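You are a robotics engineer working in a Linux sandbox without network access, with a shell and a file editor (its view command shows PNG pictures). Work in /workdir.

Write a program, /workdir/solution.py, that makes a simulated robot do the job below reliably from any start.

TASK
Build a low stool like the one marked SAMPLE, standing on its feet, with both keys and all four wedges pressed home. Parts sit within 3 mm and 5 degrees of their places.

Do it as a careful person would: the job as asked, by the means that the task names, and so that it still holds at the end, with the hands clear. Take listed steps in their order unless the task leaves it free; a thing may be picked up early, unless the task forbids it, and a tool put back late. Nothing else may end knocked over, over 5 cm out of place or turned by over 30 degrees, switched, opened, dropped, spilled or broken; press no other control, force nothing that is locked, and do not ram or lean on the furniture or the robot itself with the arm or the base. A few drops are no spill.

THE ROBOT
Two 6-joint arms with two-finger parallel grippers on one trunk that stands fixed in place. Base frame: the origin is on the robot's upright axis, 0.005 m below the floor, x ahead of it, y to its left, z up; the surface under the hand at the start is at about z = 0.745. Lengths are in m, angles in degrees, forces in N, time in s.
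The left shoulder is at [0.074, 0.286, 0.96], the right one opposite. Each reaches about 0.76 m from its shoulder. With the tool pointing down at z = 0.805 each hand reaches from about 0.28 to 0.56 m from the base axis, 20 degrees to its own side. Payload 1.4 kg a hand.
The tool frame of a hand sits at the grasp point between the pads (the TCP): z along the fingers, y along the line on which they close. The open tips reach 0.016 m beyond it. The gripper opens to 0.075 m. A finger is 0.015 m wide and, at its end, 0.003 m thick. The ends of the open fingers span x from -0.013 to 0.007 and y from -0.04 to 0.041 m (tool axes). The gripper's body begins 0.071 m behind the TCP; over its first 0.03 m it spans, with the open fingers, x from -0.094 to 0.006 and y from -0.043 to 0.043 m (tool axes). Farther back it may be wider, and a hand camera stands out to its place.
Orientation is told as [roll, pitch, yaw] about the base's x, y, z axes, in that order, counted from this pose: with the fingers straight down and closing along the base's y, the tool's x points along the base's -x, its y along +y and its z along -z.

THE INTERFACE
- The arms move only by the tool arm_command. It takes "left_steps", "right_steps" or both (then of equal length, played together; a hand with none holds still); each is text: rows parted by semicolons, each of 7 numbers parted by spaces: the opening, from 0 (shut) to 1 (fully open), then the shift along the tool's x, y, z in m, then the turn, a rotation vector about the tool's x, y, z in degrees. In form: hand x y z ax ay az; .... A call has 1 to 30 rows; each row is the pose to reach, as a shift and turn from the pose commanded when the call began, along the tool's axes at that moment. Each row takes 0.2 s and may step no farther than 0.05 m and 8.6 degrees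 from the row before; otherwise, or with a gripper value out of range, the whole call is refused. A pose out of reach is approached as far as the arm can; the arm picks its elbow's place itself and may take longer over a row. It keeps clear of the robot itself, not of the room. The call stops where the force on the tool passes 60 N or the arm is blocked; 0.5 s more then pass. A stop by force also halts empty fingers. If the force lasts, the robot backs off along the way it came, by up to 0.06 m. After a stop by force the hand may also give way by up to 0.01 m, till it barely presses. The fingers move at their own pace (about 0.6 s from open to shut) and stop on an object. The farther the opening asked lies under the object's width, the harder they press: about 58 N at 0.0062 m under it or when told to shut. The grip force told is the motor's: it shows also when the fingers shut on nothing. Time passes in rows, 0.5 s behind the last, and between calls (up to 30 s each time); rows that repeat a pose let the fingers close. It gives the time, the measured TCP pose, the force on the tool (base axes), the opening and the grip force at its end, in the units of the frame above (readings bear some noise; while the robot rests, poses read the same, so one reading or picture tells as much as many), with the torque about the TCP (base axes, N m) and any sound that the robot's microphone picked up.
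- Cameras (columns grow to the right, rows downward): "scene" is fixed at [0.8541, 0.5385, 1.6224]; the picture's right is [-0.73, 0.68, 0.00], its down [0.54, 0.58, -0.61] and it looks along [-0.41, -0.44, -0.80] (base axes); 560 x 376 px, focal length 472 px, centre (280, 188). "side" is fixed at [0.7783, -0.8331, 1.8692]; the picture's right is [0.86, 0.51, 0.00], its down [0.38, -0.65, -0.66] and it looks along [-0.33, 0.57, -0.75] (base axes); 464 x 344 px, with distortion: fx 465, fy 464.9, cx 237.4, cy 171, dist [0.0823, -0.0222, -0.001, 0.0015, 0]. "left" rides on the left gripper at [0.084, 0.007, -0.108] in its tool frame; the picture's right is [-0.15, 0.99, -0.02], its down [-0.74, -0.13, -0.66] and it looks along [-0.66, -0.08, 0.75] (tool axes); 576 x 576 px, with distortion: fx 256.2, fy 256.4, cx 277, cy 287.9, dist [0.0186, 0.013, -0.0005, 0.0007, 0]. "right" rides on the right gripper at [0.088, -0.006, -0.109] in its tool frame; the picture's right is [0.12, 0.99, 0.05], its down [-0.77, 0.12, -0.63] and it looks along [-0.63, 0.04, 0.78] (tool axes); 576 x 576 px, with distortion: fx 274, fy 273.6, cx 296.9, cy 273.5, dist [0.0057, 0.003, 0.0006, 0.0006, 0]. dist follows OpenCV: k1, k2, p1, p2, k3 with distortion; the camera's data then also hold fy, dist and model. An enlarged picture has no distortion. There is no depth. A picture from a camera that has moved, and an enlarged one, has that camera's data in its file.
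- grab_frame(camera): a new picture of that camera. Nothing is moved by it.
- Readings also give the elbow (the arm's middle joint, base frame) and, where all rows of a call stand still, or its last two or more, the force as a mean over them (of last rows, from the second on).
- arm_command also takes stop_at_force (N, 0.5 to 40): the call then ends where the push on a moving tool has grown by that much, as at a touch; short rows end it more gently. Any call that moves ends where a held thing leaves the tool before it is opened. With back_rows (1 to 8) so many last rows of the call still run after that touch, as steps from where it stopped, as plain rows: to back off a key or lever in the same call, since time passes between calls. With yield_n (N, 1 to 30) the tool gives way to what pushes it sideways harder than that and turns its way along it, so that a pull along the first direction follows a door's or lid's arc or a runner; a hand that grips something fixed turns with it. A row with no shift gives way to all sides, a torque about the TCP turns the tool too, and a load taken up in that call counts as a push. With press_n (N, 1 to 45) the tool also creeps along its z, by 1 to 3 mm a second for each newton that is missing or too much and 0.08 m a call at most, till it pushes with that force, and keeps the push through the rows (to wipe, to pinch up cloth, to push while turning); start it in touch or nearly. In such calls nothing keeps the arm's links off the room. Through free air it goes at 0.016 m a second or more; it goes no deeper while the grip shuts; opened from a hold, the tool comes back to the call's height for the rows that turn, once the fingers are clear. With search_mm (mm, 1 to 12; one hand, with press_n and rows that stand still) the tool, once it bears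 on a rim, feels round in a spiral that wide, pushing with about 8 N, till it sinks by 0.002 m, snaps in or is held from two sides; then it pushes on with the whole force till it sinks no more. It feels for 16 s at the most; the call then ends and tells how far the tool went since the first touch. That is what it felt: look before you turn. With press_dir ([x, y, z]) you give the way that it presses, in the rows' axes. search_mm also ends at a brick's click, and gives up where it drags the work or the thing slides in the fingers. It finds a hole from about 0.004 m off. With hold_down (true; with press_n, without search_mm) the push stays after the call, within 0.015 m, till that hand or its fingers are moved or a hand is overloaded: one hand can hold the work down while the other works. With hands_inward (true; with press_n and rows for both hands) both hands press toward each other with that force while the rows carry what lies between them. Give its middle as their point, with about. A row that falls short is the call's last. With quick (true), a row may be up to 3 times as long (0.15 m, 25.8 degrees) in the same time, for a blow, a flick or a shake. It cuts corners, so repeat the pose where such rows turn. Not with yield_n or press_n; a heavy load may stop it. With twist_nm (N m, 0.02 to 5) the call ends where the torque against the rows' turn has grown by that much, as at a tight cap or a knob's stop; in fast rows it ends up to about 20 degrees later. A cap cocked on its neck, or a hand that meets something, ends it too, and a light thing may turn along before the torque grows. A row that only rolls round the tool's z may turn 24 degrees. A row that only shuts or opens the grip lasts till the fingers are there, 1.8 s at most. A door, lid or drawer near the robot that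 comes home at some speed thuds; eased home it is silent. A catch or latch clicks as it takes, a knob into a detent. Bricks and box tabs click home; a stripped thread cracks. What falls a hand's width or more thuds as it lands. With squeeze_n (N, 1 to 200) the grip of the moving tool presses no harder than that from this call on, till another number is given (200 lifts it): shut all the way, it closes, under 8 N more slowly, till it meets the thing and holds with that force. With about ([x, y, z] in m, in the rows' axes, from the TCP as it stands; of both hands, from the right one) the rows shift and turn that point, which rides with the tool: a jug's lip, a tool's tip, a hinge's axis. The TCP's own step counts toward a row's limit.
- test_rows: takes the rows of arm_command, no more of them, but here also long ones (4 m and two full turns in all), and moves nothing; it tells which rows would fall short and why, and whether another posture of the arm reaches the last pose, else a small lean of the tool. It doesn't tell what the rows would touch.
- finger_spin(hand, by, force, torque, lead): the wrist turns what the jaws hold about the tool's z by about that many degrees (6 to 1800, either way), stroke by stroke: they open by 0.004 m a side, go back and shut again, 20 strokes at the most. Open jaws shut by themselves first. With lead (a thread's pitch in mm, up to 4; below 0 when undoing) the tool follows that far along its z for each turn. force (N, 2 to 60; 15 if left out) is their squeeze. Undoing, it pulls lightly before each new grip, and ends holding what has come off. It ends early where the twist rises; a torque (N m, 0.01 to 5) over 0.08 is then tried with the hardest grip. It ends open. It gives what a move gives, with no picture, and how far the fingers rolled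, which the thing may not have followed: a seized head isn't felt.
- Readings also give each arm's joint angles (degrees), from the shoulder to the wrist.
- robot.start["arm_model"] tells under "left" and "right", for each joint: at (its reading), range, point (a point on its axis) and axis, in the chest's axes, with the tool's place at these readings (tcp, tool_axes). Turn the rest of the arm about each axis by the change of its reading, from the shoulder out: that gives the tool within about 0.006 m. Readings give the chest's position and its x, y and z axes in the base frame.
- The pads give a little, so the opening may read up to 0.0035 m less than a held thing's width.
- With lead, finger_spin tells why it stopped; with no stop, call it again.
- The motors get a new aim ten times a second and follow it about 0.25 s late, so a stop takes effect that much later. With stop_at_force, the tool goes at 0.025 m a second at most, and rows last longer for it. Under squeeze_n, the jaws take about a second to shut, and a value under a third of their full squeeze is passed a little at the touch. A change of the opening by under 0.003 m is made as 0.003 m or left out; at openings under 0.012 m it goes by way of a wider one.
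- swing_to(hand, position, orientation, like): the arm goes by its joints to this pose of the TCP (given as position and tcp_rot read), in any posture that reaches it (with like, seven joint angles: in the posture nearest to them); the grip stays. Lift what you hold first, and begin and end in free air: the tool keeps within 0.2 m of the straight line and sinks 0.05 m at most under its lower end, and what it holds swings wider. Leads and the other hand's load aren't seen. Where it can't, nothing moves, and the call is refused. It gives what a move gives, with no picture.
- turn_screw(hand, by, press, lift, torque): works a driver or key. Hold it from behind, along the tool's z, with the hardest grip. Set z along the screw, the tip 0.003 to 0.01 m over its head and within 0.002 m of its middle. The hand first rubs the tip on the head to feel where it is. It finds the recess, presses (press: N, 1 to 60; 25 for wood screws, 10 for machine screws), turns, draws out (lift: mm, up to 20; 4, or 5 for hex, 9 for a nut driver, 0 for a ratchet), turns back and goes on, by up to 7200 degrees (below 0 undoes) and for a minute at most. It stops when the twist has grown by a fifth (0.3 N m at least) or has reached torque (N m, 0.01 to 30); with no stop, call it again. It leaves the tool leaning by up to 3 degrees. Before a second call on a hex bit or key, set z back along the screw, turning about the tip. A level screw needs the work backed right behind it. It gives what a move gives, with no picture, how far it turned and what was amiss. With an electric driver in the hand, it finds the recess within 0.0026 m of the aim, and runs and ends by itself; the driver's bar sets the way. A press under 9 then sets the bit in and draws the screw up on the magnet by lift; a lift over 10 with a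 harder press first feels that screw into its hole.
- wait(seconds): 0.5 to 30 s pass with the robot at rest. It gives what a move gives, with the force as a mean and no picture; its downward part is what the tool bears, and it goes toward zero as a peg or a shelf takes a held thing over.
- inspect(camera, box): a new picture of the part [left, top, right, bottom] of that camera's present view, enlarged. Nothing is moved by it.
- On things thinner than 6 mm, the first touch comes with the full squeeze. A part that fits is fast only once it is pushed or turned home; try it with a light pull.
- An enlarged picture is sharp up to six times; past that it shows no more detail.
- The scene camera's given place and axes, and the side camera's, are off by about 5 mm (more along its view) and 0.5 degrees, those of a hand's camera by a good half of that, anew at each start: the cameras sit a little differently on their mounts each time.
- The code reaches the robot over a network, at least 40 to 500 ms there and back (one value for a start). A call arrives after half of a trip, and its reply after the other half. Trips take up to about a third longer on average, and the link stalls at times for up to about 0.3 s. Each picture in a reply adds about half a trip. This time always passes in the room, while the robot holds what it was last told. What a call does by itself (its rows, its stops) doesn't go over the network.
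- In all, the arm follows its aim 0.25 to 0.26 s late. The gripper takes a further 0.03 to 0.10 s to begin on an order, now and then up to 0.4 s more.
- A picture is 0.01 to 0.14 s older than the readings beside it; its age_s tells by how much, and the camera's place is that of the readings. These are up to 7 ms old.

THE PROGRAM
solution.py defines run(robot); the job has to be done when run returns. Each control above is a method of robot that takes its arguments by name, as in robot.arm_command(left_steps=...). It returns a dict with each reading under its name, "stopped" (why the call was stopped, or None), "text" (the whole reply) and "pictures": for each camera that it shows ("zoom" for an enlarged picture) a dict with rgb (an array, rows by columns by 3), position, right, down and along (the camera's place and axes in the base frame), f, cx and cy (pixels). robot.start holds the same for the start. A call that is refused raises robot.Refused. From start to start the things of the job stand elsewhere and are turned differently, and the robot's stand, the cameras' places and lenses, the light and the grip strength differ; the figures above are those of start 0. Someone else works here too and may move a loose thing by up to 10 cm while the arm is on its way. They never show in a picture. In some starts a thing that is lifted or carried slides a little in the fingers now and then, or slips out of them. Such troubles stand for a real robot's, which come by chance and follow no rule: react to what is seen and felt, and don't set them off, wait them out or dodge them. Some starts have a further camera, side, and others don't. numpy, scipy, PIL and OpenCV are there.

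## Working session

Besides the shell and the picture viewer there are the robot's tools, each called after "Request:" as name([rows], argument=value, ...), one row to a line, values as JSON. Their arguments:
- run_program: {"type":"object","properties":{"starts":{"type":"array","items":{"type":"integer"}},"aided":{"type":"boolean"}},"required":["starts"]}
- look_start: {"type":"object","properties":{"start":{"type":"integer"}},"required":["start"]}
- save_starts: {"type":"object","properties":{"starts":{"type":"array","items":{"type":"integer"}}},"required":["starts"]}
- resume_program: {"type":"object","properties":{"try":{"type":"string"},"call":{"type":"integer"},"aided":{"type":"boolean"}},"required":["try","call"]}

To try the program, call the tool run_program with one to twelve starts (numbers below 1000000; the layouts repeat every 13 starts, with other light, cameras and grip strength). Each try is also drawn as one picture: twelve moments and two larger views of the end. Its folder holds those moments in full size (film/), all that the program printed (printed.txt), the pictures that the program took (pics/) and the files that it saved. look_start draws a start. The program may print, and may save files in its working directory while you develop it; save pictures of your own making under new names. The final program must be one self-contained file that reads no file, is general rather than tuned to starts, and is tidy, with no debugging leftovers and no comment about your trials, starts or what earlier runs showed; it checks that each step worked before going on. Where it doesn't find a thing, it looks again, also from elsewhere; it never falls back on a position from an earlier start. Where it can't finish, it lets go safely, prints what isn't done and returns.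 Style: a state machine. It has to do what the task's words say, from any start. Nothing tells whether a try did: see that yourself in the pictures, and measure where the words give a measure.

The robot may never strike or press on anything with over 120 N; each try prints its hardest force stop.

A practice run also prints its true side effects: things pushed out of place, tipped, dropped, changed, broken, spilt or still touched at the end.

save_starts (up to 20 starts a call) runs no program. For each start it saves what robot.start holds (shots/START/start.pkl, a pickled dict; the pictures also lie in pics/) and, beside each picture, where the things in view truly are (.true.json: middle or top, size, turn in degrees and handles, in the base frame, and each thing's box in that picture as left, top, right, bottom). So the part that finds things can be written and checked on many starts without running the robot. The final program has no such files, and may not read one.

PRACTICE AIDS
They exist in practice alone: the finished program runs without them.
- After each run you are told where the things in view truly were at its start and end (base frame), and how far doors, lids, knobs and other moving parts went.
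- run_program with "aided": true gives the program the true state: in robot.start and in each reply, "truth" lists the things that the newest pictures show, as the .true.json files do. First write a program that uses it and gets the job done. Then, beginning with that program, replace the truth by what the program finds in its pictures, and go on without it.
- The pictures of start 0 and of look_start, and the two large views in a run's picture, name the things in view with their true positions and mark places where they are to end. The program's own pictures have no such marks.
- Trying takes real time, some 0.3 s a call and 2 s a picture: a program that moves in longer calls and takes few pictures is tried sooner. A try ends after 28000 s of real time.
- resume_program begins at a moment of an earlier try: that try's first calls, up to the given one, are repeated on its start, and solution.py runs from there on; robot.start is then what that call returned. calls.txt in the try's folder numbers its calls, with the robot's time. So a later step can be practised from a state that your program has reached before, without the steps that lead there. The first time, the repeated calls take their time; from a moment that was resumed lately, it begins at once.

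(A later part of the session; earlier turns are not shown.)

Request:
run_program(starts=[39,40,41,42,43,44,45,46,47,48,49,50])

```text
start 39: the program ran to its end; ended at 1034 s after 836 calls; force stops 0; side effects: none; picture: runs/057_start39/film.png
truly, at the start (base frame, m): stool stretcher middle [0.498, -0.254, 0.767], turned 179.0 degrees; stool end middle [0.473, -0.36, 0.822], turned -96.0 degrees; stool foot middle [0.365, 0.092, 0.757], turned -157.0 degrees; seat board middle [0.44, -0.082, 0.754], turned 40.0 degrees; tusk key middle [0.341, -0.376, 0.78], turned -96.0 degrees; stool end middle [0.465, -0.439, 0.822], turned -96.0 degrees; stool foot middle [0.546, 0.133, 0.757], turned 173.0 degrees; seat board middle [0.358, 0.399, 0.754], turned 81.0 degrees; tusk key middle [0.334, -0.435, 0.78], turned -96.0 degrees; tenon wedge middle [0.291, -0.324, 0.771], turned -96.0 degrees; tenon wedge middle [0.286, -0.371, 0.771], turned -96.0 degrees; tenon wedge middle [0.281, -0.418, 0.771], turned -96.0 degrees; tenon wedge middle [0.276, -0.466, 0.771], turned -96.0 degrees
truly, at the end (base frame, m): stool stretcher middle [0.384, -0.088, 0.822], turned -91.0 degrees; stool end middle [0.387, 0.006, 0.824], turned -91.0 degrees; stool foot middle [0.387, 0.006, 0.757], turned -91.0 degrees; seat board middle [0.418, -0.089, 0.886], turned 89.0 degrees; tusk key middle [0.386, 0.022, 0.834], turned 90.0 degrees; stool end middle [0.382, -0.182, 0.824], turned -91.0 degrees; stool foot middle [0.383, -0.182, 0.757], turned -90.0 degrees; seat board middle [0.351, -0.088, 0.886], turned -91.0 degrees; tusk key middle [0.382, -0.199, 0.835], turned -91.0 degrees; tenon wedge middle [0.353, 0.006, 0.899], turned -91.0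 degrees; tenon wedge middle [0.42, 0.005, 0.899], turned 90.0 degrees; tenon wedge middle [0.349, -0.182, 0.899], turned -91.0 degrees; tenon wedge middle [0.416, -0.183, 0.899], turned -91.0 degrees
Setback in fetch_part: stopped in row 6 (left hand): the held thing left the tool; the commanded pose is now the measured one
Setback in fetch_part: the board isn't where it should be
Setback in lay_board: stopped in row 7 (right hand): the held thing left the tool; the commanded pose is now the measured one
Done: the stool is built.

start 40: the program ran to its end; ended at 1049 s after 830 calls; force stops 0; side effects: none; picture: runs/057_start40/film.png
truly, at the start (base frame, m): stool stretcher middle [0.504, -0.264, 0.759], turned -7.0 degrees; stool end middle [0.541, -0.368, 0.812], turned -95.0 degrees; stool foot middle [0.591, -0.017, 0.75], turned 129.0 degrees; seat board middle [0.538, 0.144, 0.747], turned 3.0 degrees; tusk key middle [0.407, -0.385, 0.772], turned -95.0 degrees; stool end middle [0.534, -0.443, 0.812], turned -95.0 degrees; stool foot middle [0.631, 0.421, 0.75], turned 98.0 degrees; seat board middle [0.588, 0.245, 0.747], turned 165.0 degrees; tusk key middle [0.402, -0.441, 0.772], turned -95.0 degrees; tenon wedge middle [0.36, -0.336, 0.763], turned -95.0 degrees; tenon wedge middle [0.356, -0.381, 0.763], turned -95.0 degrees; tenon wedge middle [0.351, -0.426, 0.763], turned -95.0 degrees; tenon wedge middle [0.347, -0.471, 0.763], turned -95.0 degrees
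truly, at the end (base frame, m): stool stretcher middle [0.431, -0.118, 0.811], turned 88.0 degrees; stool end middle [0.435, -0.029, 0.814], turned -92.0 degrees; stool foot middle [0.435, -0.028, 0.75], turned 88.0 degrees; seat board middle [0.4, -0.117, 0.873], turned -92.0 degrees; tusk key middle [0.436, -0.013, 0.824], turned 88.0 degrees; stool end middle [0.428, -0.208, 0.814], turned -92.0 degrees; stool foot middle [0.428, -0.208, 0.75], turned 88.0 degrees; seat board middle [0.464, -0.12, 0.873], turned 88.0 degrees; tusk key middle [0.427, -0.224, 0.824], turned -92.0 degrees; tenon wedge middle [0.403, -0.028, 0.886], turned -92.0 degrees; tenon wedge middle [0.467, -0.03, 0.886], turned -92.0 degrees; tenon wedge middle [0.396, -0.206, 0.886], turned -93.0 degrees; tenon wedge middle [0.46, -0.209, 0.886], turned -92.0 degrees
Setback in set_end: the end doesn't go into its foot
Done: the stool is built.

start 41: the program ran to its end; ended at 1089 s after 792 calls; force stops 0; side effects: none; picture: runs/057_start41/film.png
truly, at the start (base frame, m): stool stretcher middle [0.605, 0.14, 0.758], turned -99.0 degrees; stool end middle [0.622, -0.1, 0.81], turned -83.0 degrees; stool foot middle [0.477, 0.062, 0.748], turned 9.0 degrees; seat board middle [0.53, 0.407, 0.746], turned 35.0 degrees; tusk key middle [0.495, -0.144, 0.771], turned -83.0 degrees; stool end middle [0.631, -0.173, 0.81], turned -83.0 degrees; stool foot middle [0.385, 0.656, 0.748], turned -111.0 degrees; seat board middle [0.493, 0.553, 0.746], turned 12.0 degrees; tusk key middle [0.501, -0.2, 0.771], turned -83.0 degrees; tenon wedge middle [0.439, -0.107, 0.761], turned -83.0 degrees; tenon wedge middle [0.444, -0.152, 0.761], turned -83.0 degrees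; tenon wedge middle [0.449, -0.196, 0.761], turned -83.0 degrees; tenon wedge middle [0.455, -0.24, 0.761], turned -83.0 degrees
truly, at the end (base frame, m): stool stretcher middle [0.441, 0.058, 0.809], turned 101.0 degrees; stool end middle [0.424, 0.144, 0.811], turned -79.0 degrees; stool foot middle [0.424, 0.144, 0.748], turned 101.0 degrees; seat board middle [0.41, 0.052, 0.87], turned -79.0 degrees; tusk key middle [0.421, 0.16, 0.821], turned -79.0 degrees; stool end middle [0.457, -0.029, 0.811], turned -79.0 degrees; stool foot middle [0.457, -0.029, 0.748], turned -79.0 degrees; seat board middle [0.472, 0.063, 0.87], turned -79.0 degrees; tusk key middle [0.46, -0.044, 0.822], turned 101.0 degrees; tenon wedge middle [0.426, -0.035, 0.882], turned -80.0 degrees; tenon wedge middle [0.393, 0.138, 0.882], turned -79.0 degrees; tenon wedge middle [0.455, 0.15, 0.882], turned -79.0 degrees; tenon wedge middle [0.488, -0.023, 0.882], turned -78.0 degrees
Done: the stool is built.

start 42: the program ran to its end; ended at 1233 s after 794 calls; force stops 0; side effects: none; picture: runs/057_start42/film.png
truly, at the start (base frame, m): stool stretcher middle [0.446, 0.048, 0.755], turned -151.0 degrees; stool end middle [0.485, -0.203, 0.808], turned -94.0 degrees; stool foot middle [0.546, 0.198, 0.745], turned -137.0 degrees; seat board middle [0.441, 0.336, 0.743], turned -4.0 degrees; tusk key middle [0.352, -0.224, 0.768], turned -94.0 degrees; stool end middle [0.48, -0.279, 0.808], turned -94.0 degrees; stool foot middle [0.512, 0.515, 0.745], turned 66.0 degrees; seat board middle [0.441, 0.434, 0.743], turned 174.0 degrees; tusk key middle [0.349, -0.281, 0.768], turned -94.0 degrees; tenon wedge middle [0.303, -0.175, 0.759],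 turned -94.0 degrees; tenon wedge middle [0.3, -0.221, 0.759], turned -94.0 degrees; tenon wedge middle [0.297, -0.267, 0.759], turned -94.0 degrees; tenon wedge middle [0.294, -0.313, 0.759], turned -94.0 degrees
truly, at the end (base frame, m): stool stretcher middle [0.357, 0.007, 0.808], turned -89.0 degrees; stool end middle [0.355, 0.097, 0.81], turned -89.0 degrees; stool foot middle [0.358, -0.084, 0.745], turned -89.0 degrees; seat board middle [0.325, 0.006, 0.87], turned -89.0 degrees; tusk key middle [0.355, 0.114, 0.82], turned -89.0 degrees; stool end middle [0.358, -0.084, 0.81], turned -89.0 degrees; stool foot middle [0.355, 0.098, 0.745], turned 91.0 degrees; seat board middle [0.389, 0.007, 0.87], turned 91.0 degrees; tusk key middle [0.359, -0.1, 0.821], turned -89.0 degrees; tenon wedge middle [0.323, 0.097, 0.883], turned 91.0 degrees; tenon wedge middle [0.387, 0.098, 0.883], turned -88.0 degrees; tenon wedge middle [0.326, -0.084, 0.883], turned -89.0 degrees; tenon wedge middle [0.391, -0.083, 0.883], turned -89.0 degrees
Done: the stool is built.

start 43: the program ran to its end; ended at 1046 s after 787 calls; force stops 0; side effects: none; picture: runs/057_start43/film.png
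truly, at the start (base frame, m): stool stretcher middle [0.63, 0.028, 0.763], turned -162.0 degrees; stool end middle [0.637, -0.086, 0.816], turned -77.0 degrees; stool foot middle [0.438, 0.346, 0.754], turned 0.0 degrees; seat board middle [0.516, 0.183, 0.751], turned 0.0 degrees; tusk key middle [0.516, -0.144, 0.777], turned -77.0 degrees; stool end middle [0.654, -0.16, 0.816], turned -77.0 degrees; stool foot middle [0.404, 0.596, 0.754], turned -36.0 degrees; seat board middle [0.438, 0.502, 0.751], turned 26.0 degrees; tusk key middle [0.528, -0.199, 0.777], turned -77.0 degrees; tenon wedge middle [0.455, -0.112, 0.767], turned -77.0 degrees; tenon wedge middle [0.465, -0.156, 0.767], turned -77.0 degrees; tenon wedge middle [0.475, -0.201, 0.767], turned -77.0 degrees; tenon wedge middle [0.485, -0.245, 0.767], turned -77.0 degrees
truly, at the end (base frame, m): stool stretcher middle [0.425, 0.122, 0.816], turned -79.0 degrees; stool end middle [0.409, 0.21, 0.818], turned -79.0 degrees; stool foot middle [0.408, 0.21, 0.754], turned -79.0 degrees; seat board middle [0.457, 0.128, 0.878], turned -79.0 degrees; tusk key middle [0.406, 0.226, 0.829], turned -79.0 degrees; stool end middle [0.442, 0.033, 0.818], turned -79.0 degrees; stool foot middle [0.442, 0.033, 0.754], turned -79.0 degrees; seat board middle [0.394, 0.116, 0.878], turned -79.0 degrees; tusk key middle [0.445, 0.018, 0.828], turned 101.0 degrees; tenon wedge middle [0.377, 0.204, 0.89], turned -79.0 degrees; tenon wedge middle [0.41, 0.027, 0.89], turned -79.0 degrees; tenon wedge middle [0.44, 0.217, 0.89], turned -79.0 degrees; tenon wedge middle [0.474, 0.039, 0.89], turned -78.0 degrees
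Setback in fetch_part: stopped in row 6 (left hand): the held thing left the tool; the commanded pose is now the measured one
Done: the stool is built.

start 44: the program ran to its end; ended at 1081 s after 864 calls; force stops 0; side effects: none; picture: runs/057_start44/film.png
truly, at the start (base frame, m): stool stretcher middle [0.44, -0.108, 0.757], turned -17.0 degrees; stool end middle [0.493, -0.331, 0.81], turned -97.0 degrees; stool foot middle [0.463, 0.048, 0.748], turned 77.0 degrees; seat board middle [0.459, 0.22, 0.745], turned -4.0 degrees; tusk key middle [0.359, -0.345, 0.77], turned -97.0 degrees; stool end middle [0.484, -0.406, 0.81], turned -97.0 degrees; stool foot middle [0.369, 0.403, 0.748], turned -16.0 degrees; seat board middle [0.542, 0.29, 0.745], turned -3.0 degrees; tusk key middle [0.352, -0.401, 0.77], turned -97.0 degrees; tenon wedge middle [0.313, -0.295, 0.761], turned -97.0 degrees; tenon wedge middle [0.307, -0.34, 0.761], turned -97.0 degrees; tenon wedge middle [0.302, -0.384, 0.761], turned -97.0 degrees; tenon wedge middle [0.297, -0.429, 0.761], turned -97.0 degrees
truly, at the end (base frame, m): stool stretcher middle [0.358, -0.12, 0.81], turned 98.0 degrees; stool end middle [0.346, -0.031, 0.812], turned -82.0 degrees; stool foot middle [0.37, -0.208, 0.748], turned 98.0 degrees; seat board middle [0.327, -0.124, 0.871], turned -82.0 degrees; tusk key middle [0.344, -0.015, 0.823], turned -82.0 degrees; stool end middle [0.371, -0.208, 0.812], turned 98.0 degrees; stool foot middle [0.346, -0.03, 0.748], turned -83.0 degrees; seat board middle [0.39, -0.116, 0.871], turned -82.0 degrees; tusk key middle [0.373, -0.224, 0.822], turned 98.0 degrees; tenon wedge middle [0.315, -0.036, 0.884], turned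 98.0 degrees; tenon wedge middle [0.378, -0.028, 0.884], turned -83.0 degrees; tenon wedge middle [0.339, -0.213, 0.883], turned -83.0 degrees; tenon wedge middle [0.402, -0.204, 0.883], turned -82.0 degrees
Setback in start_pin: the stretcher isn't where it should be
Done: the stool is built.

start 45: the program ran to its end; ended at 1030 s after 704 calls; force stops 0; side effects: none; picture: runs/057_start45/film.png
truly, at the start (base frame, m): stool stretcher middle [0.457, -0.335, 0.76], turned -17.0 degrees; stool end middle [0.434, -0.446, 0.814], turned -102.0 degrees; stool foot middle [0.495, -0.199, 0.75], turned 16.0 degrees; seat board middle [0.472, 0.013, 0.747], turned -7.0 degrees; tusk key middle [0.3, -0.449, 0.773], turned -102.0 degrees; stool end middle [0.419, -0.522, 0.814], turned -102.0 degrees; stool foot middle [0.532, 0.315, 0.75], turned 1.0 degrees; seat board middle [0.57, 0.122, 0.747], turned -11.0 degrees; tusk key middle [0.288, -0.505, 0.773], turned -102.0 degrees; tenon wedge middle [0.257, -0.394, 0.764], turned -102.0 degrees; tenon wedge middle [0.248, -0.439, 0.764], turned -102.0 degrees; tenon wedge middle [0.238, -0.484, 0.764], turned -102.0 degrees; tenon wedge middle [0.229, -0.53, 0.764], turned -102.0 degrees
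truly, at the end (base frame, m): stool stretcher middle [0.37, -0.136, 0.814], turned 80.0 degrees; stool end middle [0.385, -0.045, 0.816], turned -100.0 degrees; stool foot middle [0.353, -0.226, 0.75], turned -100.0 degrees; seat board middle [0.402, -0.141, 0.877], turned 80.0 degrees; tusk key middle [0.388, -0.029, 0.826], turned 80.0 degrees; stool end middle [0.354, -0.226, 0.816], turned -100.0 degrees; stool foot middle [0.385, -0.045, 0.75], turned 80.0 degrees; seat board middle [0.337, -0.13, 0.877], turned -100.0 degrees; tusk key middle [0.351, -0.242, 0.826], turned 80.0 degrees; tenon wedge middle [0.353, -0.04, 0.89], turned 79.0 degrees; tenon wedge middle [0.418, -0.051, 0.889], turned 80.0 degrees; tenon wedge middle [0.321, -0.22, 0.889], turned -100.0 degrees; tenon wedge middle [0.386, -0.232, 0.889], turned -99.0 degrees
Done: the stool is built.

start 46: the program ran to its end; ended at 1036 s after 772 calls; force stops 0; side effects: none; picture: runs/057_start46/film.png
truly, at the start (base frame, m): stool stretcher middle [0.419, -0.132, 0.768], turned -80.0 degrees; stool end middle [0.663, -0.306, 0.824], turned -75.0 degrees; stool foot middle [0.592, -0.036, 0.758], turned 42.0 degrees; seat board middle [0.455, 0.182, 0.755], turned 19.0 degrees; tusk key middle [0.544, -0.368, 0.782], turned -75.0 degrees; stool end middle [0.683, -0.382, 0.824], turned -75.0 degrees; stool foot middle [0.325, 0.428, 0.758], turned -53.0 degrees; seat board middle [0.477, 0.288, 0.755], turned 26.0 degrees; tusk key middle [0.56, -0.425, 0.782], turned -75.0 degrees; tenon wedge middle [0.48, -0.336, 0.772], turned -75.0 degrees; tenon wedge middle [0.492, -0.382, 0.772], turned -75.0 degrees; tenon wedge middle [0.504, -0.429, 0.772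], turned -75.0 degrees; tenon wedge middle [0.516, -0.475, 0.772], turned -75.0 degrees
truly, at the end (base frame, m): stool stretcher middle [0.456, -0.088, 0.823], turned -71.0 degrees; stool end middle [0.426, 0.002, 0.826], turned -71.0 degrees; stool foot middle [0.487, -0.177, 0.758], turned 109.0 degrees; seat board middle [0.424, -0.099, 0.888], turned -71.0 degrees; tusk key middle [0.42, 0.017, 0.837], turned 109.0 degrees; stool end middle [0.487, -0.177, 0.826], turned -71.0 degrees; stool foot middle [0.425, 0.002, 0.758], turned -71.0 degrees; seat board middle [0.488, -0.077, 0.888], turned -71.0 degrees; tusk key middle [0.492, -0.193, 0.837], turned -71.0 degrees; tenon wedge middle [0.394, -0.009, 0.901], turned -72.0 degrees; tenon wedge middle [0.458, 0.012, 0.901], turned -71.0 degrees; tenon wedge middle [0.455, -0.188, 0.901], turned -72.0 degrees; tenon wedge middle [0.518, -0.166, 0.901], turned -71.0 degrees
Done: the stool is built.

start 47: the program ran to its end; ended at 987 s after 739 calls; force stops 0; side effects: none; picture: runs/057_start47/film.png
truly, at the start (base frame, m): stool stretcher middle [0.503, 0.099, 0.756], turned 1.0 degrees; stool end middle [0.613, -0.252, 0.808], turned -86.0 degrees; stool foot middle [0.543, -0.023, 0.747], turned -147.0 degrees; seat board middle [0.621, 0.526, 0.744], turned -153.0 degrees; tusk key middle [0.484, -0.29, 0.769], turned -86.0 degrees; stool end middle [0.618, -0.327, 0.808], turned -86.0 degrees; stool foot middle [0.437, 0.168, 0.747], turned 99.0 degrees; seat board middle [0.496, 0.314, 0.744], turned -145.0 degrees; tusk key middle [0.487, -0.346, 0.769], turned -86.0 degrees; tenon wedge middle [0.429, -0.25, 0.76], turned -86.0 degrees; tenon wedge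 middle [0.432, -0.295, 0.76], turned -86.0 degrees; tenon wedge middle [0.435, -0.339, 0.76], turned -86.0 degrees; tenon wedge middle [0.439, -0.384, 0.76], turned -86.0 degrees
truly, at the end (base frame, m): stool stretcher middle [0.444, -0.027, 0.808], turned 90.0 degrees; stool end middle [0.445, 0.062, 0.81], turned -90.0 degrees; stool foot middle [0.445, 0.062, 0.747], turned -90.0 degrees; seat board middle [0.476, -0.028, 0.869], turned 90.0 degrees; tusk key middle [0.445, 0.077, 0.82], turned 90.0 degrees; stool end middle [0.443, -0.116, 0.81], turned -90.0 degrees; stool foot middle [0.443, -0.116, 0.747], turned 90.0 degrees; seat board middle [0.412, -0.027, 0.869], turned 90.0 degrees; tusk key middle [0.443, -0.132, 0.82], turned 90.0 degrees; tenon wedge middle [0.413, 0.061, 0.881], turned -90.0 degrees; tenon wedge middle [0.477, 0.061, 0.881], turned -90.0 degrees; tenon wedge middle [0.411, -0.116, 0.881], turned -91.0 degrees; tenon wedge middle [0.475, -0.116, 0.881], turned -90.0 degrees
Done: the stool is built.

start 48: the program ran to its end; ended at 1041 s after 813 calls; force stops 0; side effects: none; picture: runs/057_start48/film.png
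truly, at the start (base frame, m): stool stretcher middle [0.499, -0.057, 0.756], turned 94.0 degrees; stool end middle [0.617, -0.261, 0.808], turned -86.0 degrees; stool foot middle [0.632, 0.052, 0.746], turned -91.0 degrees; seat board middle [0.513, 0.24, 0.743], turned 12.0 degrees; tusk key middle [0.488, -0.298, 0.769], turned -86.0 degrees; stool end middle [0.622, -0.336, 0.808], turned -86.0 degrees; stool foot middle [0.519, 0.444, 0.746], turned -89.0 degrees; seat board middle [0.504, 0.338, 0.743], turned 0.0 degrees; tusk key middle [0.492, -0.355, 0.769], turned -86.0 degrees; tenon wedge middle [0.433, -0.258, 0.759], turned -86.0 degrees; tenon wedge middle [0.436, -0.303, 0.759], turned -86.0 degrees; tenon wedge middle [0.439, -0.348, 0.759], turned -86.0 degrees; tenon wedge middle [0.442, -0.393, 0.759], turned -86.0 degrees
truly, at the end (base frame, m): stool stretcher middle [0.44, -0.047, 0.808], turned 90.0 degrees; stool end middle [0.44, 0.042, 0.81], turned -90.0 degrees; stool foot middle [0.44, 0.042, 0.746], turned -90.0 degrees; seat board middle [0.472, -0.047, 0.869], turned -90.0 degrees; tusk key middle [0.44, 0.058, 0.82], turned -90.0 degrees; stool end middle [0.44, -0.136, 0.81], turned -90.0 degrees; stool foot middle [0.44, -0.137, 0.746], turned -90.0 degrees; seat board middle [0.408, -0.047, 0.869], turned -90.0 degrees; tusk key middle [0.44, -0.152, 0.818], turned 90.0 degrees; tenon wedge middle [0.408, 0.042, 0.882], turned -90.0 degrees; tenon wedge middle [0.472, 0.042, 0.882], turned -90.0 degrees; tenon wedge middle [0.408, -0.136, 0.882], turned -90.0 degrees; tenon wedge middle [0.472, -0.136, 0.882], turned -89.0 degrees
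Setback in fetch_part: stopped in row 6 (left hand): the held thing left the tool; the commanded pose is now the measured one
Done: the stool is built.

start 49: the program ran to its end; ended at 1052 s after 769 calls; force stops 0; side effects: none; picture: runs/057_start49/film.png
truly, at the start (base frame, m): stool stretcher middle [0.677, -0.047, 0.77], turned -178.0 degrees; stool end middle [0.603, -0.165, 0.822], turned -83.0 degrees; stool foot middle [0.488, 0.077, 0.76], turned 97.0 degrees; seat board middle [0.437, 0.258, 0.758], turned 31.0 degrees; tusk key middle [0.476, -0.21, 0.783], turned -83.0 degrees; stool end middle [0.612, -0.24, 0.822], turned -83.0 degrees; stool foot middle [0.543, 0.604, 0.76], turned 161.0 degrees; seat board middle [0.549, 0.447, 0.758], turned -156.0 degrees; tusk key middle [0.483, -0.266, 0.783], turned -83.0 degrees; tenon wedge middle [0.42, -0.172, 0.774], turned -83.0 degrees; tenon wedge middle [0.425, -0.217, 0.774], turned -83.0 degrees; tenon wedge middle [0.43, -0.262, 0.774], turned -83.0 degrees; tenon wedge middle [0.436, -0.306, 0.774], turned -83.0 degrees
truly, at the end (base frame, m): stool stretcher middle [0.426, -0.002, 0.822], turned -81.0 degrees; stool end middle [0.411, 0.086, 0.824], turned -81.0 degrees; stool foot middle [0.412, 0.087, 0.76], turned 99.0 degrees; seat board middle [0.394, -0.007, 0.883], turned -81.0 degrees; tusk key middle [0.409, 0.102, 0.834], turned -81.0 degrees; stool end middle [0.44, -0.09, 0.824], turned -80.0 degrees; stool foot middle [0.44, -0.09, 0.76], turned 100.0 degrees; seat board middle [0.457, 0.004, 0.883], turned 99.0 degrees; tusk key middle [0.443, -0.105, 0.834], turned -81.0 degrees; tenon wedge middle [0.38, 0.081, 0.896], turned -81.0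 degrees; tenon wedge middle [0.443, 0.091, 0.896], turned -80.0 degrees; tenon wedge middle [0.409, -0.095, 0.896], turned -81.0 degrees; tenon wedge middle [0.472, -0.084, 0.896], turned -80.0 degrees
Done: the stool is built.

start 50: the program ran to its end; ended at 1174 s after 797 calls; force stops 0; side effects: none; picture: runs/057_start50/film.png
truly, at the start (base frame, m): stool stretcher middle [0.477, -0.211, 0.766], turned 86.0 degrees; stool end middle [0.511, -0.432, 0.82], turned -99.0 degrees; stool foot middle [0.599, -0.16, 0.757], turned -30.0 degrees; seat board middle [0.527, 0.081, 0.754], turned -23.0 degrees; tusk key middle [0.377, -0.44, 0.78], turned -99.0 degrees; stool end middle [0.499, -0.508, 0.82], turned -99.0 degrees; stool foot middle [0.63, 0.293, 0.757], turned -147.0 degrees; seat board middle [0.537, 0.191, 0.754], turned -14.0 degrees; tusk key middle [0.368, -0.498, 0.78], turned -99.0 degrees; tenon wedge middle [0.331, -0.387, 0.77], turned -99.0 degrees; tenon wedge middle [0.324, -0.433, 0.77], turned -99.0 degrees; tenon wedge middle [0.317, -0.479, 0.77], turned -99.0 degrees; tenon wedge middle [0.31, -0.525, 0.77], turned -99.0 degrees
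truly, at the end (base frame, m): stool stretcher middle [0.4, -0.161, 0.82], turned 79.0 degrees; stool end middle [0.417, -0.071, 0.822], turned -101.0 degrees; stool foot middle [0.417, -0.07, 0.757], turned -101.0 degrees; seat board middle [0.433, -0.167, 0.883], turned -101.0 degrees; tusk key middle [0.42, -0.054, 0.833], turned 79.0 degrees; stool end middle [0.384, -0.251, 0.822], turned 79.0 degrees; stool foot middle [0.384, -0.25, 0.757], turned -101.0 degrees; seat board middle [0.368, -0.155, 0.883], turned -101.0 degrees; tusk key middle [0.38, -0.267, 0.833], turned -101.0 degrees; tenon wedge middle [0.385, -0.064, 0.896], turned -101.0 degrees; tenon wedge middle [0.45, -0.077, 0.896], turned -101.0 degrees; tenon wedge middle [0.351, -0.245, 0.896], turned -101.0 degrees; tenon wedge middle [0.416, -0.257, 0.896], turned -101.0 degrees
Done: the stool is built.
```

```bash
cd /workdir && ls runs/057_start39 | head -20; cat fin.py; ls runs/057_start39/film | head -30
```

```text
calls.txt
film
film.png
pics
printed.txt
solution.py
import sys,re,numpy as np
for d in sys.argv[1:]:
    L=[l for l in open('runs/%s/log.txt'%d) if l.startswith('   final')][-13:]
    print(d,' '.join('%s(%s|%.0f)'%(m[1][0],','.join('%.1f'%float(v) for v in m[2].split()),np.linalg.norm([float(v) for v in m[3].split()])) for m in (re.match(r'   final (\w+) \[(.*?)\] \[(.*?)\]',l) for l in L)).replace('-0.0','0').replace('0.0','0').replace('0.','.'))
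00_0s.png
01_81s.png
02_159s.png
03_261s.png
04_447s.png
05_568s.png
06_659s.png
07_734s.png
08_832s.png
09_892s.png
10_954s.png
11_1034s.png
```

View /workdir/runs/057_start48/film.png

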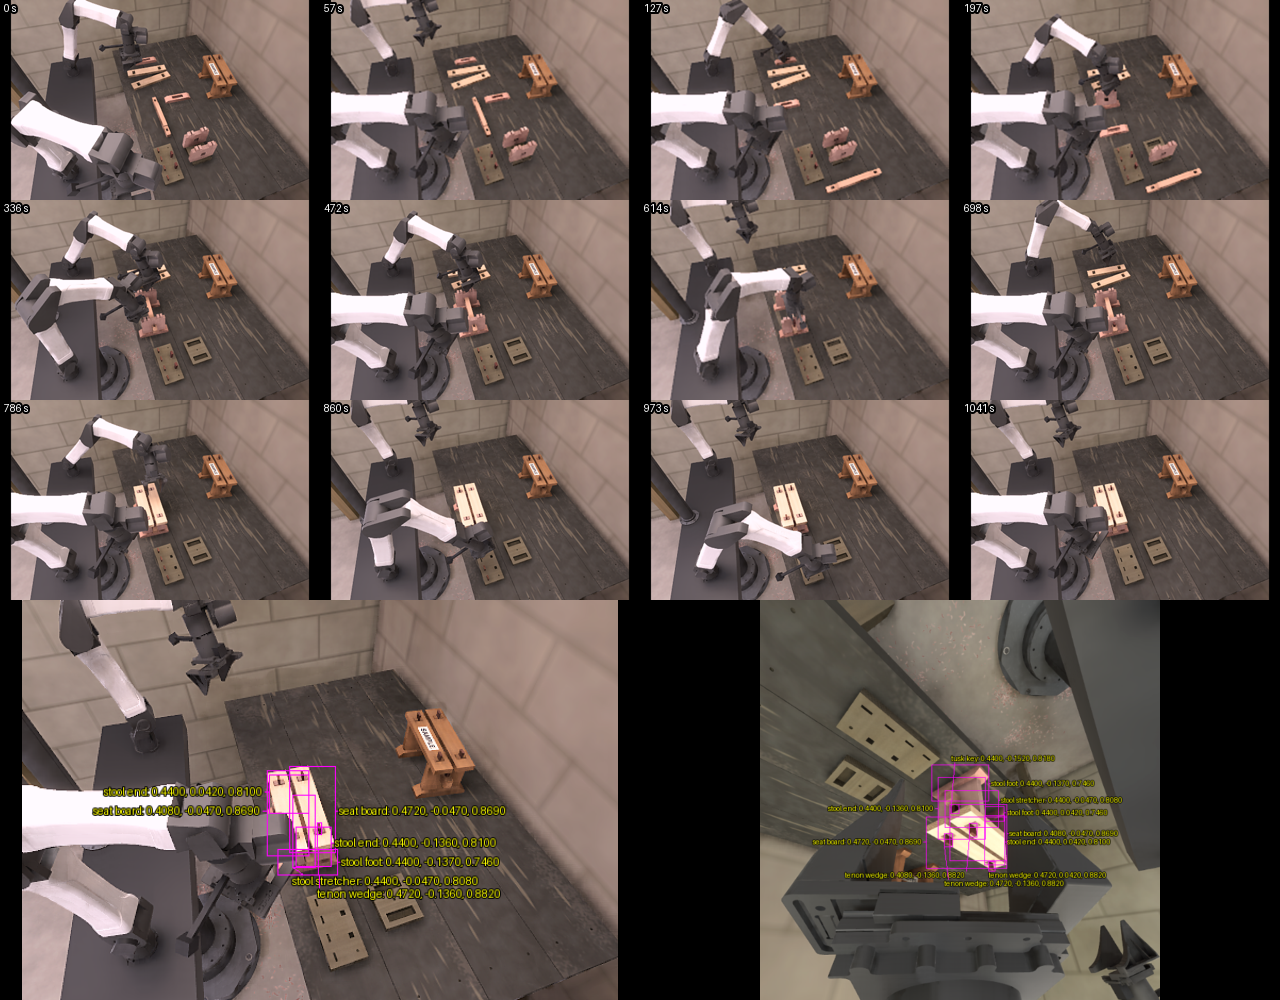

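```bash
cd /workdir && sed -n 1,3p runs/057_start48/calls.txt | cut -c1-300; awk 'NR>330 && NR<520' runs/057_start48/calls.txt | cut -c1-70 | awk '{printf "%s %s %s %s| ", $1,$2,$3,$4} END {print ""}' | cut -c1-3000; cat kf.py; cat exp/debug.py | cut -c1-220
```

```text
1 2.2 s arm_command
2 4.1 s arm_command
3 4.2 s grab_frame
331 454.3 s arm_command| 332 455.8 s arm_command| 333 455.9 s grab_frame| 334 458.2 s arm_command| 335 459.4 s arm_command| 336 466.0 s arm_command| 337 467.6 s arm_command| 338 469.5 s arm_command| 339 469.6 s grab_frame| 340 469.8 s inspect| 341 469.9 s inspect| 342 470.1 s inspect| 343 472.1 s grab_frame| 344 472.3 s grab_frame| 345 473.9 s arm_command| 346 474.1 s grab_frame| 347 475.9 s arm_command| 348 477.1 s arm_command| 349 478.7 s arm_command| 350 480.1 s arm_command| 351 481.4 s arm_command| 352 482.8 s arm_command| 353 484.0 s arm_command| 354 485.4 s arm_command| 355 487.1 s arm_command| 356 488.9 s arm_command| 357 490.3 s arm_command| 358 491.9 s arm_command| 359 493.6 s arm_command| 360 495.4 s arm_command| 361 497.4 s arm_command| 362 499.2 s arm_command| 363 501.1 s arm_command| 364 502.5 s arm_command| 365 502.6 s grab_frame| 366 502.8 s inspect| 367 503.0 s inspect| 368 503.1 s inspect| 369 507.5 s arm_command| 370 509.3 s arm_command| 371 511.1 s arm_command| 372 512.6 s arm_command| 373 512.7 s grab_frame| 374 512.9 s inspect| 375 513.0 s inspect| 376 513.2 s inspect| 377 516.6 s arm_command| 378 518.4 s arm_command| 379 520.2 s arm_command| 380 521.7 s arm_command| 381 521.8 s grab_frame| 382 522.0 s inspect| 383 522.1 s inspect| 384 522.3 s inspect| 385 525.7 s arm_command| 386 527.5 s arm_command| 387 529.4 s arm_command| 388 530.8 s arm_command| 389 530.9 s grab_frame| 390 531.1 s inspect| 391 531.2 s inspect| 392 531.4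 s inspect| 393 533.4 s arm_command| 394 533.5 s grab_frame| 395 533.7 s grab_frame| 396 537.2 s arm_command| 397 542.1 s arm_command| 398 542.2 s grab_frame| 399 544.0 s arm_command| 400 544.2 s grab_frame| 401 546.1 s arm_command| 402 548.1 s arm_command| 403 549.9 s arm_command| 404 550.0 s grab_frame| 405 550.2 s inspect| 406 550.4 s inspect| 407 550.5 s inspect| 408 552.0 s grab_frame| 409 552.2 s grab_frame| 410 558.8 s arm_command| 411 558.9 s grab_frame| 412 559.0 s inspect| 413 559.2 s inspect| 414 559.4 s inspect| 415 559.6 s inspect| 416 563.0 s arm_command| 417 563.1 s grab_frame| 418 563.3 s inspect| 419 563.5 s inspect| 420 563.6 s inspect| 421 563.8 s inspect| 422 566.8 s arm_command| 423 571.5 s arm_command| 424 573.5 s arm_command| 425 575.3 s arm_command| 426 577.1 s arm_command| 427 577.3 s grab_frame| 428 577.5 s inspect| 429 577.6 s inspect| 430 577.8 s inspect| 431 578.0 s inspect| 432 582.9 s arm_command| 433 584.3 s arm_command| 434 585.7 s arm_command| 435 587.5 s arm_command| 436 589.0 s arm_command| 437 590.2 s arm_command| 438 591.4 s arm_command| 439 592.9 s arm_command| 440 594.3 s arm_command| 441 595.9 s arm_command| 442 597.5 s arm_command| 443 598.9 s arm_command| 444 600.4 s arm_command| 445 601.8 s arm_command| 446 603.2 s arm_command| 447 604.6 s arm_command| 448 606.1 s arm_command| 449 607.9 s arm_command| 450 609.7 s arm_command| 451 611.3 s arm_command| 452 613.0 s arm_command| 453 613.1 s grab_frame| 454 613.3 s inspect| 455 613.4 s inspect| 456 613.6 s inspect| 45
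import sys,re
for d in sys.argv[1:]:
    print('==',d); on=False; out=''
    for l in open('runs/%s/log.txt'%d):
        if 'PLAN key' in l or (on and 'PLAN end' in l): on=True; out+='\n '+' '.join(l.split()[1:3])+' '+l[l.index('close'):l.index(' to ')]+': '
        if on and 'PLAN board' in l or "key doesn't go home" in l: break
        m=re.search(r'sink left (\S+) force \[(.*?)\]',l)
        if on and m: out+='%s/%.0f '%(m[1],float(m[2].split()[2]))
        m=re.match(r'   pin \[(.*?)\] \[(.*?)\]',l)
        if on and m: out+=' <x%s z%s l%s>\n      '%(m[1].split()[0],m[1].split()[2],m[2].split()[1])
        if on and '>>' in l: out+=l.strip()[:60]
    print(re.sub(r'\n\s*\n','\n',out))


import pickle,time,copy
np.set_printoptions(precision=1,suppress=True,linewidth=190)
KIND={'stool foot':'foot','stool end':'end','stool stretcher':'stretcher','seat board':'board','tusk key':'key','tenon wedge':'wedge'}
import builtins
_log=[]
def print(*a,**k):
    if not _log: _log.append(open('log.txt','w',buffering=1))
    builtins.print(*a,**k,file=_log[0])
    if LOUD or (a and isinstance(a[0],str) and a[0].startswith(('!!','Not done','Done'))): builtins.print(*a,**k)
LOUD=False
class Spy:
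    def __init__(s,robot): s._r=robot; s.start=robot.start; s.Refused=robot.Refused; s.truth=robot.start.get('truth'); s.n=0; s.t=0
    def __getattr__(s,k):
        if k.startswith('__'): raise AttributeError(k)
        def f(**kw):
            r=getattr(s._r,k)(**kw); s.n+=1
            if r.get('truth'): s.truth=r['truth']
            if 'left_position' in r:
                with open('readings.txt','a') as f: f.write('%d %s rows %s '%(s.n,k,[(h[0],kw[h+'_steps'].count(';')+1) for h in HANDS if h+'_steps' in kw])+' '.join('%s p%s F%s w%.1f g%.0f'%(h[0],np.array(r[h+'_position
            if 'heard' in r['text'] and 'heard' not in r: print('KEYS',list(r))
            for l in r['text'].split('\n'):
                if not l.startswith(('time','left_','right_','chest','left joints','right joints','truth')) and 'left_position' in r and l.strip(): print('   >> [%d]'%s.n,l[:200])
            return r
        return f
class Debug:
    n=0; t0=time.time()
    def __gt__(s,o): return False
    def looked(s,hands,views,report,subjects):
        sc=hands.scene; robot=hands.rig.robot; out=[]
        for n in subjects:
            t='%s %.2f/%d'%(n.kind,*report.get(n,(0,0)))
            if robot.truth and n.shape:
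                c=apply(n.world(),n.shape.middle*sc.scale); ts=[x for x in robot.truth if KIND.get(x['name'])==n.kind]
                if ts:
                    x=min(ts,key=lambda x:np.linalg.norm(x['centre']-c)); t+=' e%s z%s t%s'%((c-x['centre'])*1000,np.round(1000*(x['foot_top_z'][0]-s.z0),1),x.get('tilt'))
            out.append(t)
        print('  look %d [%d] %s'%(s.n,robot.n,''.join(v.camera.kind[:2].replace('le','L').replace('ri','R').replace('sc','c').replace('si','s') for v in views)),' | '.join(out),s.inno,'  low:',rep({n:v for n,v in report
        show([np.pad(o,((0,576-o.shape[0]),(0,576-o.shape[1]),(0,0))) for o in (overlay(sc,v,1)[:576,:576] for v in views)],'look%03d.jpg'%s.n,min(3,len(views))); s.n+=1
    def moved(s,rig,node,a,b,after,how):
        sa,w=a[node]; sb=b.get(node,(0,0))[0]
        if sb>sa+0.04+1.5/w:
            D=inv(after[0][rig.scene.nodes.index(node)])@node.T
            print('   MOVED',node.kind,'in',node.parent.kind,'%.2f->%.2f/%d'%(sa,sb,w),D[:3,3]*1000,np.degrees(rotvec(D)),how)
    def plan(s,part,p):
        print(' PLAN',part.kind,p.arm.hand,'at',apply(p.grasp,PAD)*1000,'close','xyz'[np.abs(p.grasp[:3,1]).argmax()],'tilt',round(math.degrees(math.asin(np.clip(-p.grasp[2,0],-1,1)))),'to',p.way[-1][:3,3]*1000,round(yaw
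    def setback(s,job,e):
        import traceback
        print('!! [%d]'%job.rig.robot.n,str(e)[:90],[f.name for f in traceback.extract_tb(e.__traceback__)][1:4],[a.load.kind for a in job.rig.arms.values() if a.load])
    def final(s,job):
        for sl in job.slots: print('   final',sl.kind,job.offset(sl.part,job.home(sl))*1000,np.degrees(rotvec(inv(job.home(sl))@sl.part.world())),sl.pushes,sl.driven)
    def state(s,job,state):
        robot=job.rig.robot
        print('STATE',state.__name__,'call',robot.n,'real %.0f cpu %.0f'%(time.time()-s.t0,time.process_time()),'scale %.3f floor %.1f'%(job.scene.scale,job.rig.floor()*1000))
        if state.__name__ in ('next_step','recover','search'): dump(job,state.__name__,'state_%03d.pkl'%robot.n)
def dump(job,name,path):
    class P(pickle.Pickler):
        def persistent_id(s,o):
            if isinstance(o,Spy): return ('robot',)
            for k,v in SHAPES.items():
                if o is v: return ('shape',k)
            if isinstance(o,type) and globals().get(o.__name__) is o and o.__module__==Job.__module__: return ('class',o.__name__)
        def reducer_override(s,o):
            if type(o).__module__==Job.__module__ and not isinstance(o,type):
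                if isinstance(o,tuple): return type(o),tuple(o)
                return object.__new__,(type(o),),o.__dict__
            return NotImplemented
    r=job.rig.robot
    start={k:v for k,v in r.start.items()}
    with open(path,'wb') as f: P(f).dump((job,name,r.n,Debug.n if 0 else DEBUG.n,DEBUG.z0,start))
def load(path,robot):
    class U(pickle.Unpickler):
        def persistent_load(s,p): return robot if p[0]=='robot' else SHAPES[p[1]] if p[0]=='shape' else globals()[p[1]]
    job,name,robot.n,DEBUG.n,DEBUG.z0,robot.start=U(open(path,'rb')).load()
    for sl in job.slots:
        sl.__dict__.setdefault('limit',0.0)
    for p in job.parts:
        if p.parent is job.rig.bench and tilt_of(p.T)>45: p.T=plainest(p.kind,job.scene.scale,p.T)
    return job,getattr(job,name)
DEBUG=Debug()
_fit=Rig.fit
def fit(self,views,*a,**k):
    sc=self.scene; v0=sc.values.copy(); P=sc.cov.copy(); cams={n:self.cameras[n].world() for n in HANDS}
    r=_fit(self,views,*a,**k); DEBUG.inno=''
    for n,arm in self.arms.items():
        if any(v.camera is arm.camera for v in views):
            H=np.zeros((6,len(P))); H[:,arm.tool.slot]=arm.tool.basis
            d=H@(sc.values-v0); DEBUG.inno+=' %s:chi%.0f/%.1fmm'%(n[0],d@np.linalg.solve(H@P@H.T,d),1000*np.linalg.norm(d[:3]))
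    return r
Rig.fit=fit
RESUME=None
_run=run
def run(robot):
    robot=Spy(robot); DEBUG.z0=robot.truth[0]['foot_top_z'][0] if robot.truth else 0.74
    if robot.truth and not RESUME: DEBUG.z0=[t for t in robot.truth if t['name']=='seat board'][0]['foot_top_z'][0]; print('true floor',DEBUG.z0,'scale',[t for t in robot.truth if t['name']=='seat board'][0]['size'][0]/.
    try:
        if RESUME:
            now=dict(robot.start)
            def miss(p):
                job,_=load(p,robot); return sum(np.abs(a.q-np.delete(np.array(now[h+'_joint angles']),2)).sum() for h,a in job.rig.arms.items())
            job,state=load(min(RESUME.split(),key=miss),robot); job.run(state)
        else: _run(robot)
    except Exception as e:
        import traceback; print(traceback.format_exc())
        print('!! CRASH [%d]'%robot.n,repr(e),[f.name for f in traceback.extract_tb(e.__traceback__)][2:])
```

```bash
cd /workdir && python3 kf.py 047_start26 047_start27 047_start28 047_start35 2>&1 | cut -c1-200 | head -70; awk 'NR>=432 && NR<530' runs/057_start48/calls.txt | awk '{printf "%s%s ", $1,substr($4,1,1)} END {print ""}'; ls runs/057_start48/pics | wc -l; ls runs/057_start48/pics | sed -n 400,410p
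```

```text
== 047_start26

 key right close y tilt 16: 3.5/-1 3.9/2 3.4/0 2.2/3 1.5/-2 0.3/3  <x-1.4 z21. l0.5>
 key left close x tilt 8: 16.9/3 14.2/2 10.9/4 7.4/4 5.7/4 4.4/5 2.8/4 1.4/2 -0.3/4  <x-0.4 z2.9 l-0.>
      1.4/4  <x-0.6 z2.4 l0.5>
      1.5/4  <x-0.3 z0.7 l0.3>
      -0.4/5  <x-0.2 z-0.5 l0.1>
 key right close y tilt 0: 5.1/3 4.3/1 3.2/5 1.8/-1 1.4/4 0.5/-2  <x1.3 z22.3 l-0.>
 key right close x tilt 16: 19.1/1 16.6/5 13.6/5 8.6/6 5.9/5 2.2/4 1.9/3 1.9/2 2.1/4 0.8/2 -0.3/6  <x0.5 z3.1 l-0.1>
      0.3/4  <x0.2 z0.6 l0.>
      0.3/4  <x0.1 z0.5 l-0.>
      0.5/4  <x0.2 z0.5 l-0.1>
      0.4/6  <x0.1 z-0.5 l0.>
      
== 047_start27

 key right close y tilt 16: 11.6/4 10.6/1 10.8/10 10.0/9 8.0/13 6.9/15 5.5/14 4.5/15 2.7/15 2.3/15 0.8/15 -0.7/14  <x-1.7 z17.8 l1.1>
 key right close x tilt 16: 15.3/1 14.1/4 13.5/6 13.5/15 12.2/12 7.9/14 6.7/17 3.1/16 1.9/11 2.1/14 1.5/17 1.1/14 -0.7/15  <x-1. z3. l1.2>
      10.1/16  <x-0.9 z0.8 l1.>
      10.6/16  <x-0.9 z0.7 l1.>
      9.9/17  <x-0.5 z-0.4 l0.6>
 end left close x tilt 16: 
 end right close x tilt 8: 
 key right close y tilt 0: 5.3/3 4.1/-2 4.9/5 4.2/4 5.0/10 4.4/8 5.0/14 4.5/11 5.2/18 4.2/15 3.0/17 3.1/20  <x1.8 z28.1 l-2.>
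 key right close y tilt 0: 25.7/3 25.7/9 25.8/14 25.3/19 23.3/25 22.6/24 19.3/29 17.4/32 14.1/31 8.8/32 6.3/28 6.7/32 3.5/34 2.5/28 1.5/33 0.8/29 0.5/33  <x2.3 z7.2 l-2.8>
      17.6/35  <x2.1 z5.7 l-2.5>
      17.0/37  <x2.2 z4. l-2.5>
      16.6/36  <x2.2 z2.6 l-2.4>
      16.5/34  <x2.1 z2.2 l-2.3>
      16.8/36  <x2. z1.7 l-2.3>
      16.8/37  <x2. z1. l-2.3>
      16.0/34  <x2. z-0.2 l-2.4>
      
== 047_start28

 key right close y tilt 46:  <x-0.5 z23.1 l1.>
 key left close x tilt 16: 20.2/2 17.9/4 14.3/4 10.2/4 6.9/4 5.3/4 3.0/4 1.9/2 1.0/4 0.6/3 -0.3/4  <x-0.6 z2.9 l0.6>
      1.5/3  <x-0.6 z0.9 l0.6>
      2.0/2  <x-0.5 z0.9 l0.5>
      0.7/4  <x-0.3 z-0.7 l0.3>
 key right close y tilt 0: 12.1/5 10.5/3 6.1/4 5.2/2 3.9/4 3.5/4 1.2/5 0.5/2  <x1. z9.2 l0.1>
 key right close x tilt 16: 6.9/1 5.4/2 5.0/5 4.0/3 4.0/4 4.0/6 3.0/6 2.3/7 1.3/4 0.7/8 -0.1/4  <x0.6 z4.7 l-0.2>
      1.9/8  <x0.2 z-0. l-0.1>
      
== 047_start35

 key right close y tilt 32: 3.7/4 3.7/4 3.2/4 3.3/5 2.7/0 2.0/4 1.6/6 1.0/5 0.1/6  <x-1.5 z22.8 l1.8>
 key left close x tilt 16: 20.4/2 19.6/7 16.4/6 12.6/8 10.7/6 8.5/10 6.3/7 4.4/8 2.1/7 0.8/8 0.4/8  <x-1.4 z4.2 l1.6>
      4.8/8  <x-0.6 z0.4 l0.6>
      4.4/10  <x-0.5 z0. l0.5>
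 key right close y tilt 8:  <x1.3 z25.2 l-2.4>
 key right close y tilt 0: 22.5/4 21.2/7 18.6/8 15.2/10 10.6/9 9.6/10 7.7/10 4.5/11 2.2/10 1.9/9 1.6/8 0.6/10 -0.9/11  <x2.2 z1.4 l-2.2>
      5.4/11  <x2.3 z0.3 l-2.>
      
432a 433a 434a 435a 436a 437a 438a 439a 440a 441a 442a 443a 444a 445a 446a 447a 448a 449a 450a 451a 452a 453g 454i 455i 456i 457i 458g 459g 460a 461g 462a 463a 464a 465a 466a 467a 468a 469a 470a 471a 472a 473a 474a 475a 476a 477a 478a 479a 480a 481a 482a 483a 484a 485a 486g 487i 488i 489i 490i 491g 492i 493i 494i 495i 496a 497a 498a 499a 500g 501i 502i 503i 504i 505a 506g 507g 508a 509a 510g 511a 512g 513a 514a 515a 516a 517a 518a 519a 520a 521a 522g 523g 524a 525g 526g 527g 528g 529g 
820
439_zoom.png
440_scene.json
440_scene.png
441_side.json
441_side.png
443_right.json
443_right.png
444_zoom.json
444_zoom.png
445_zoom.json
445_zoom.png
```

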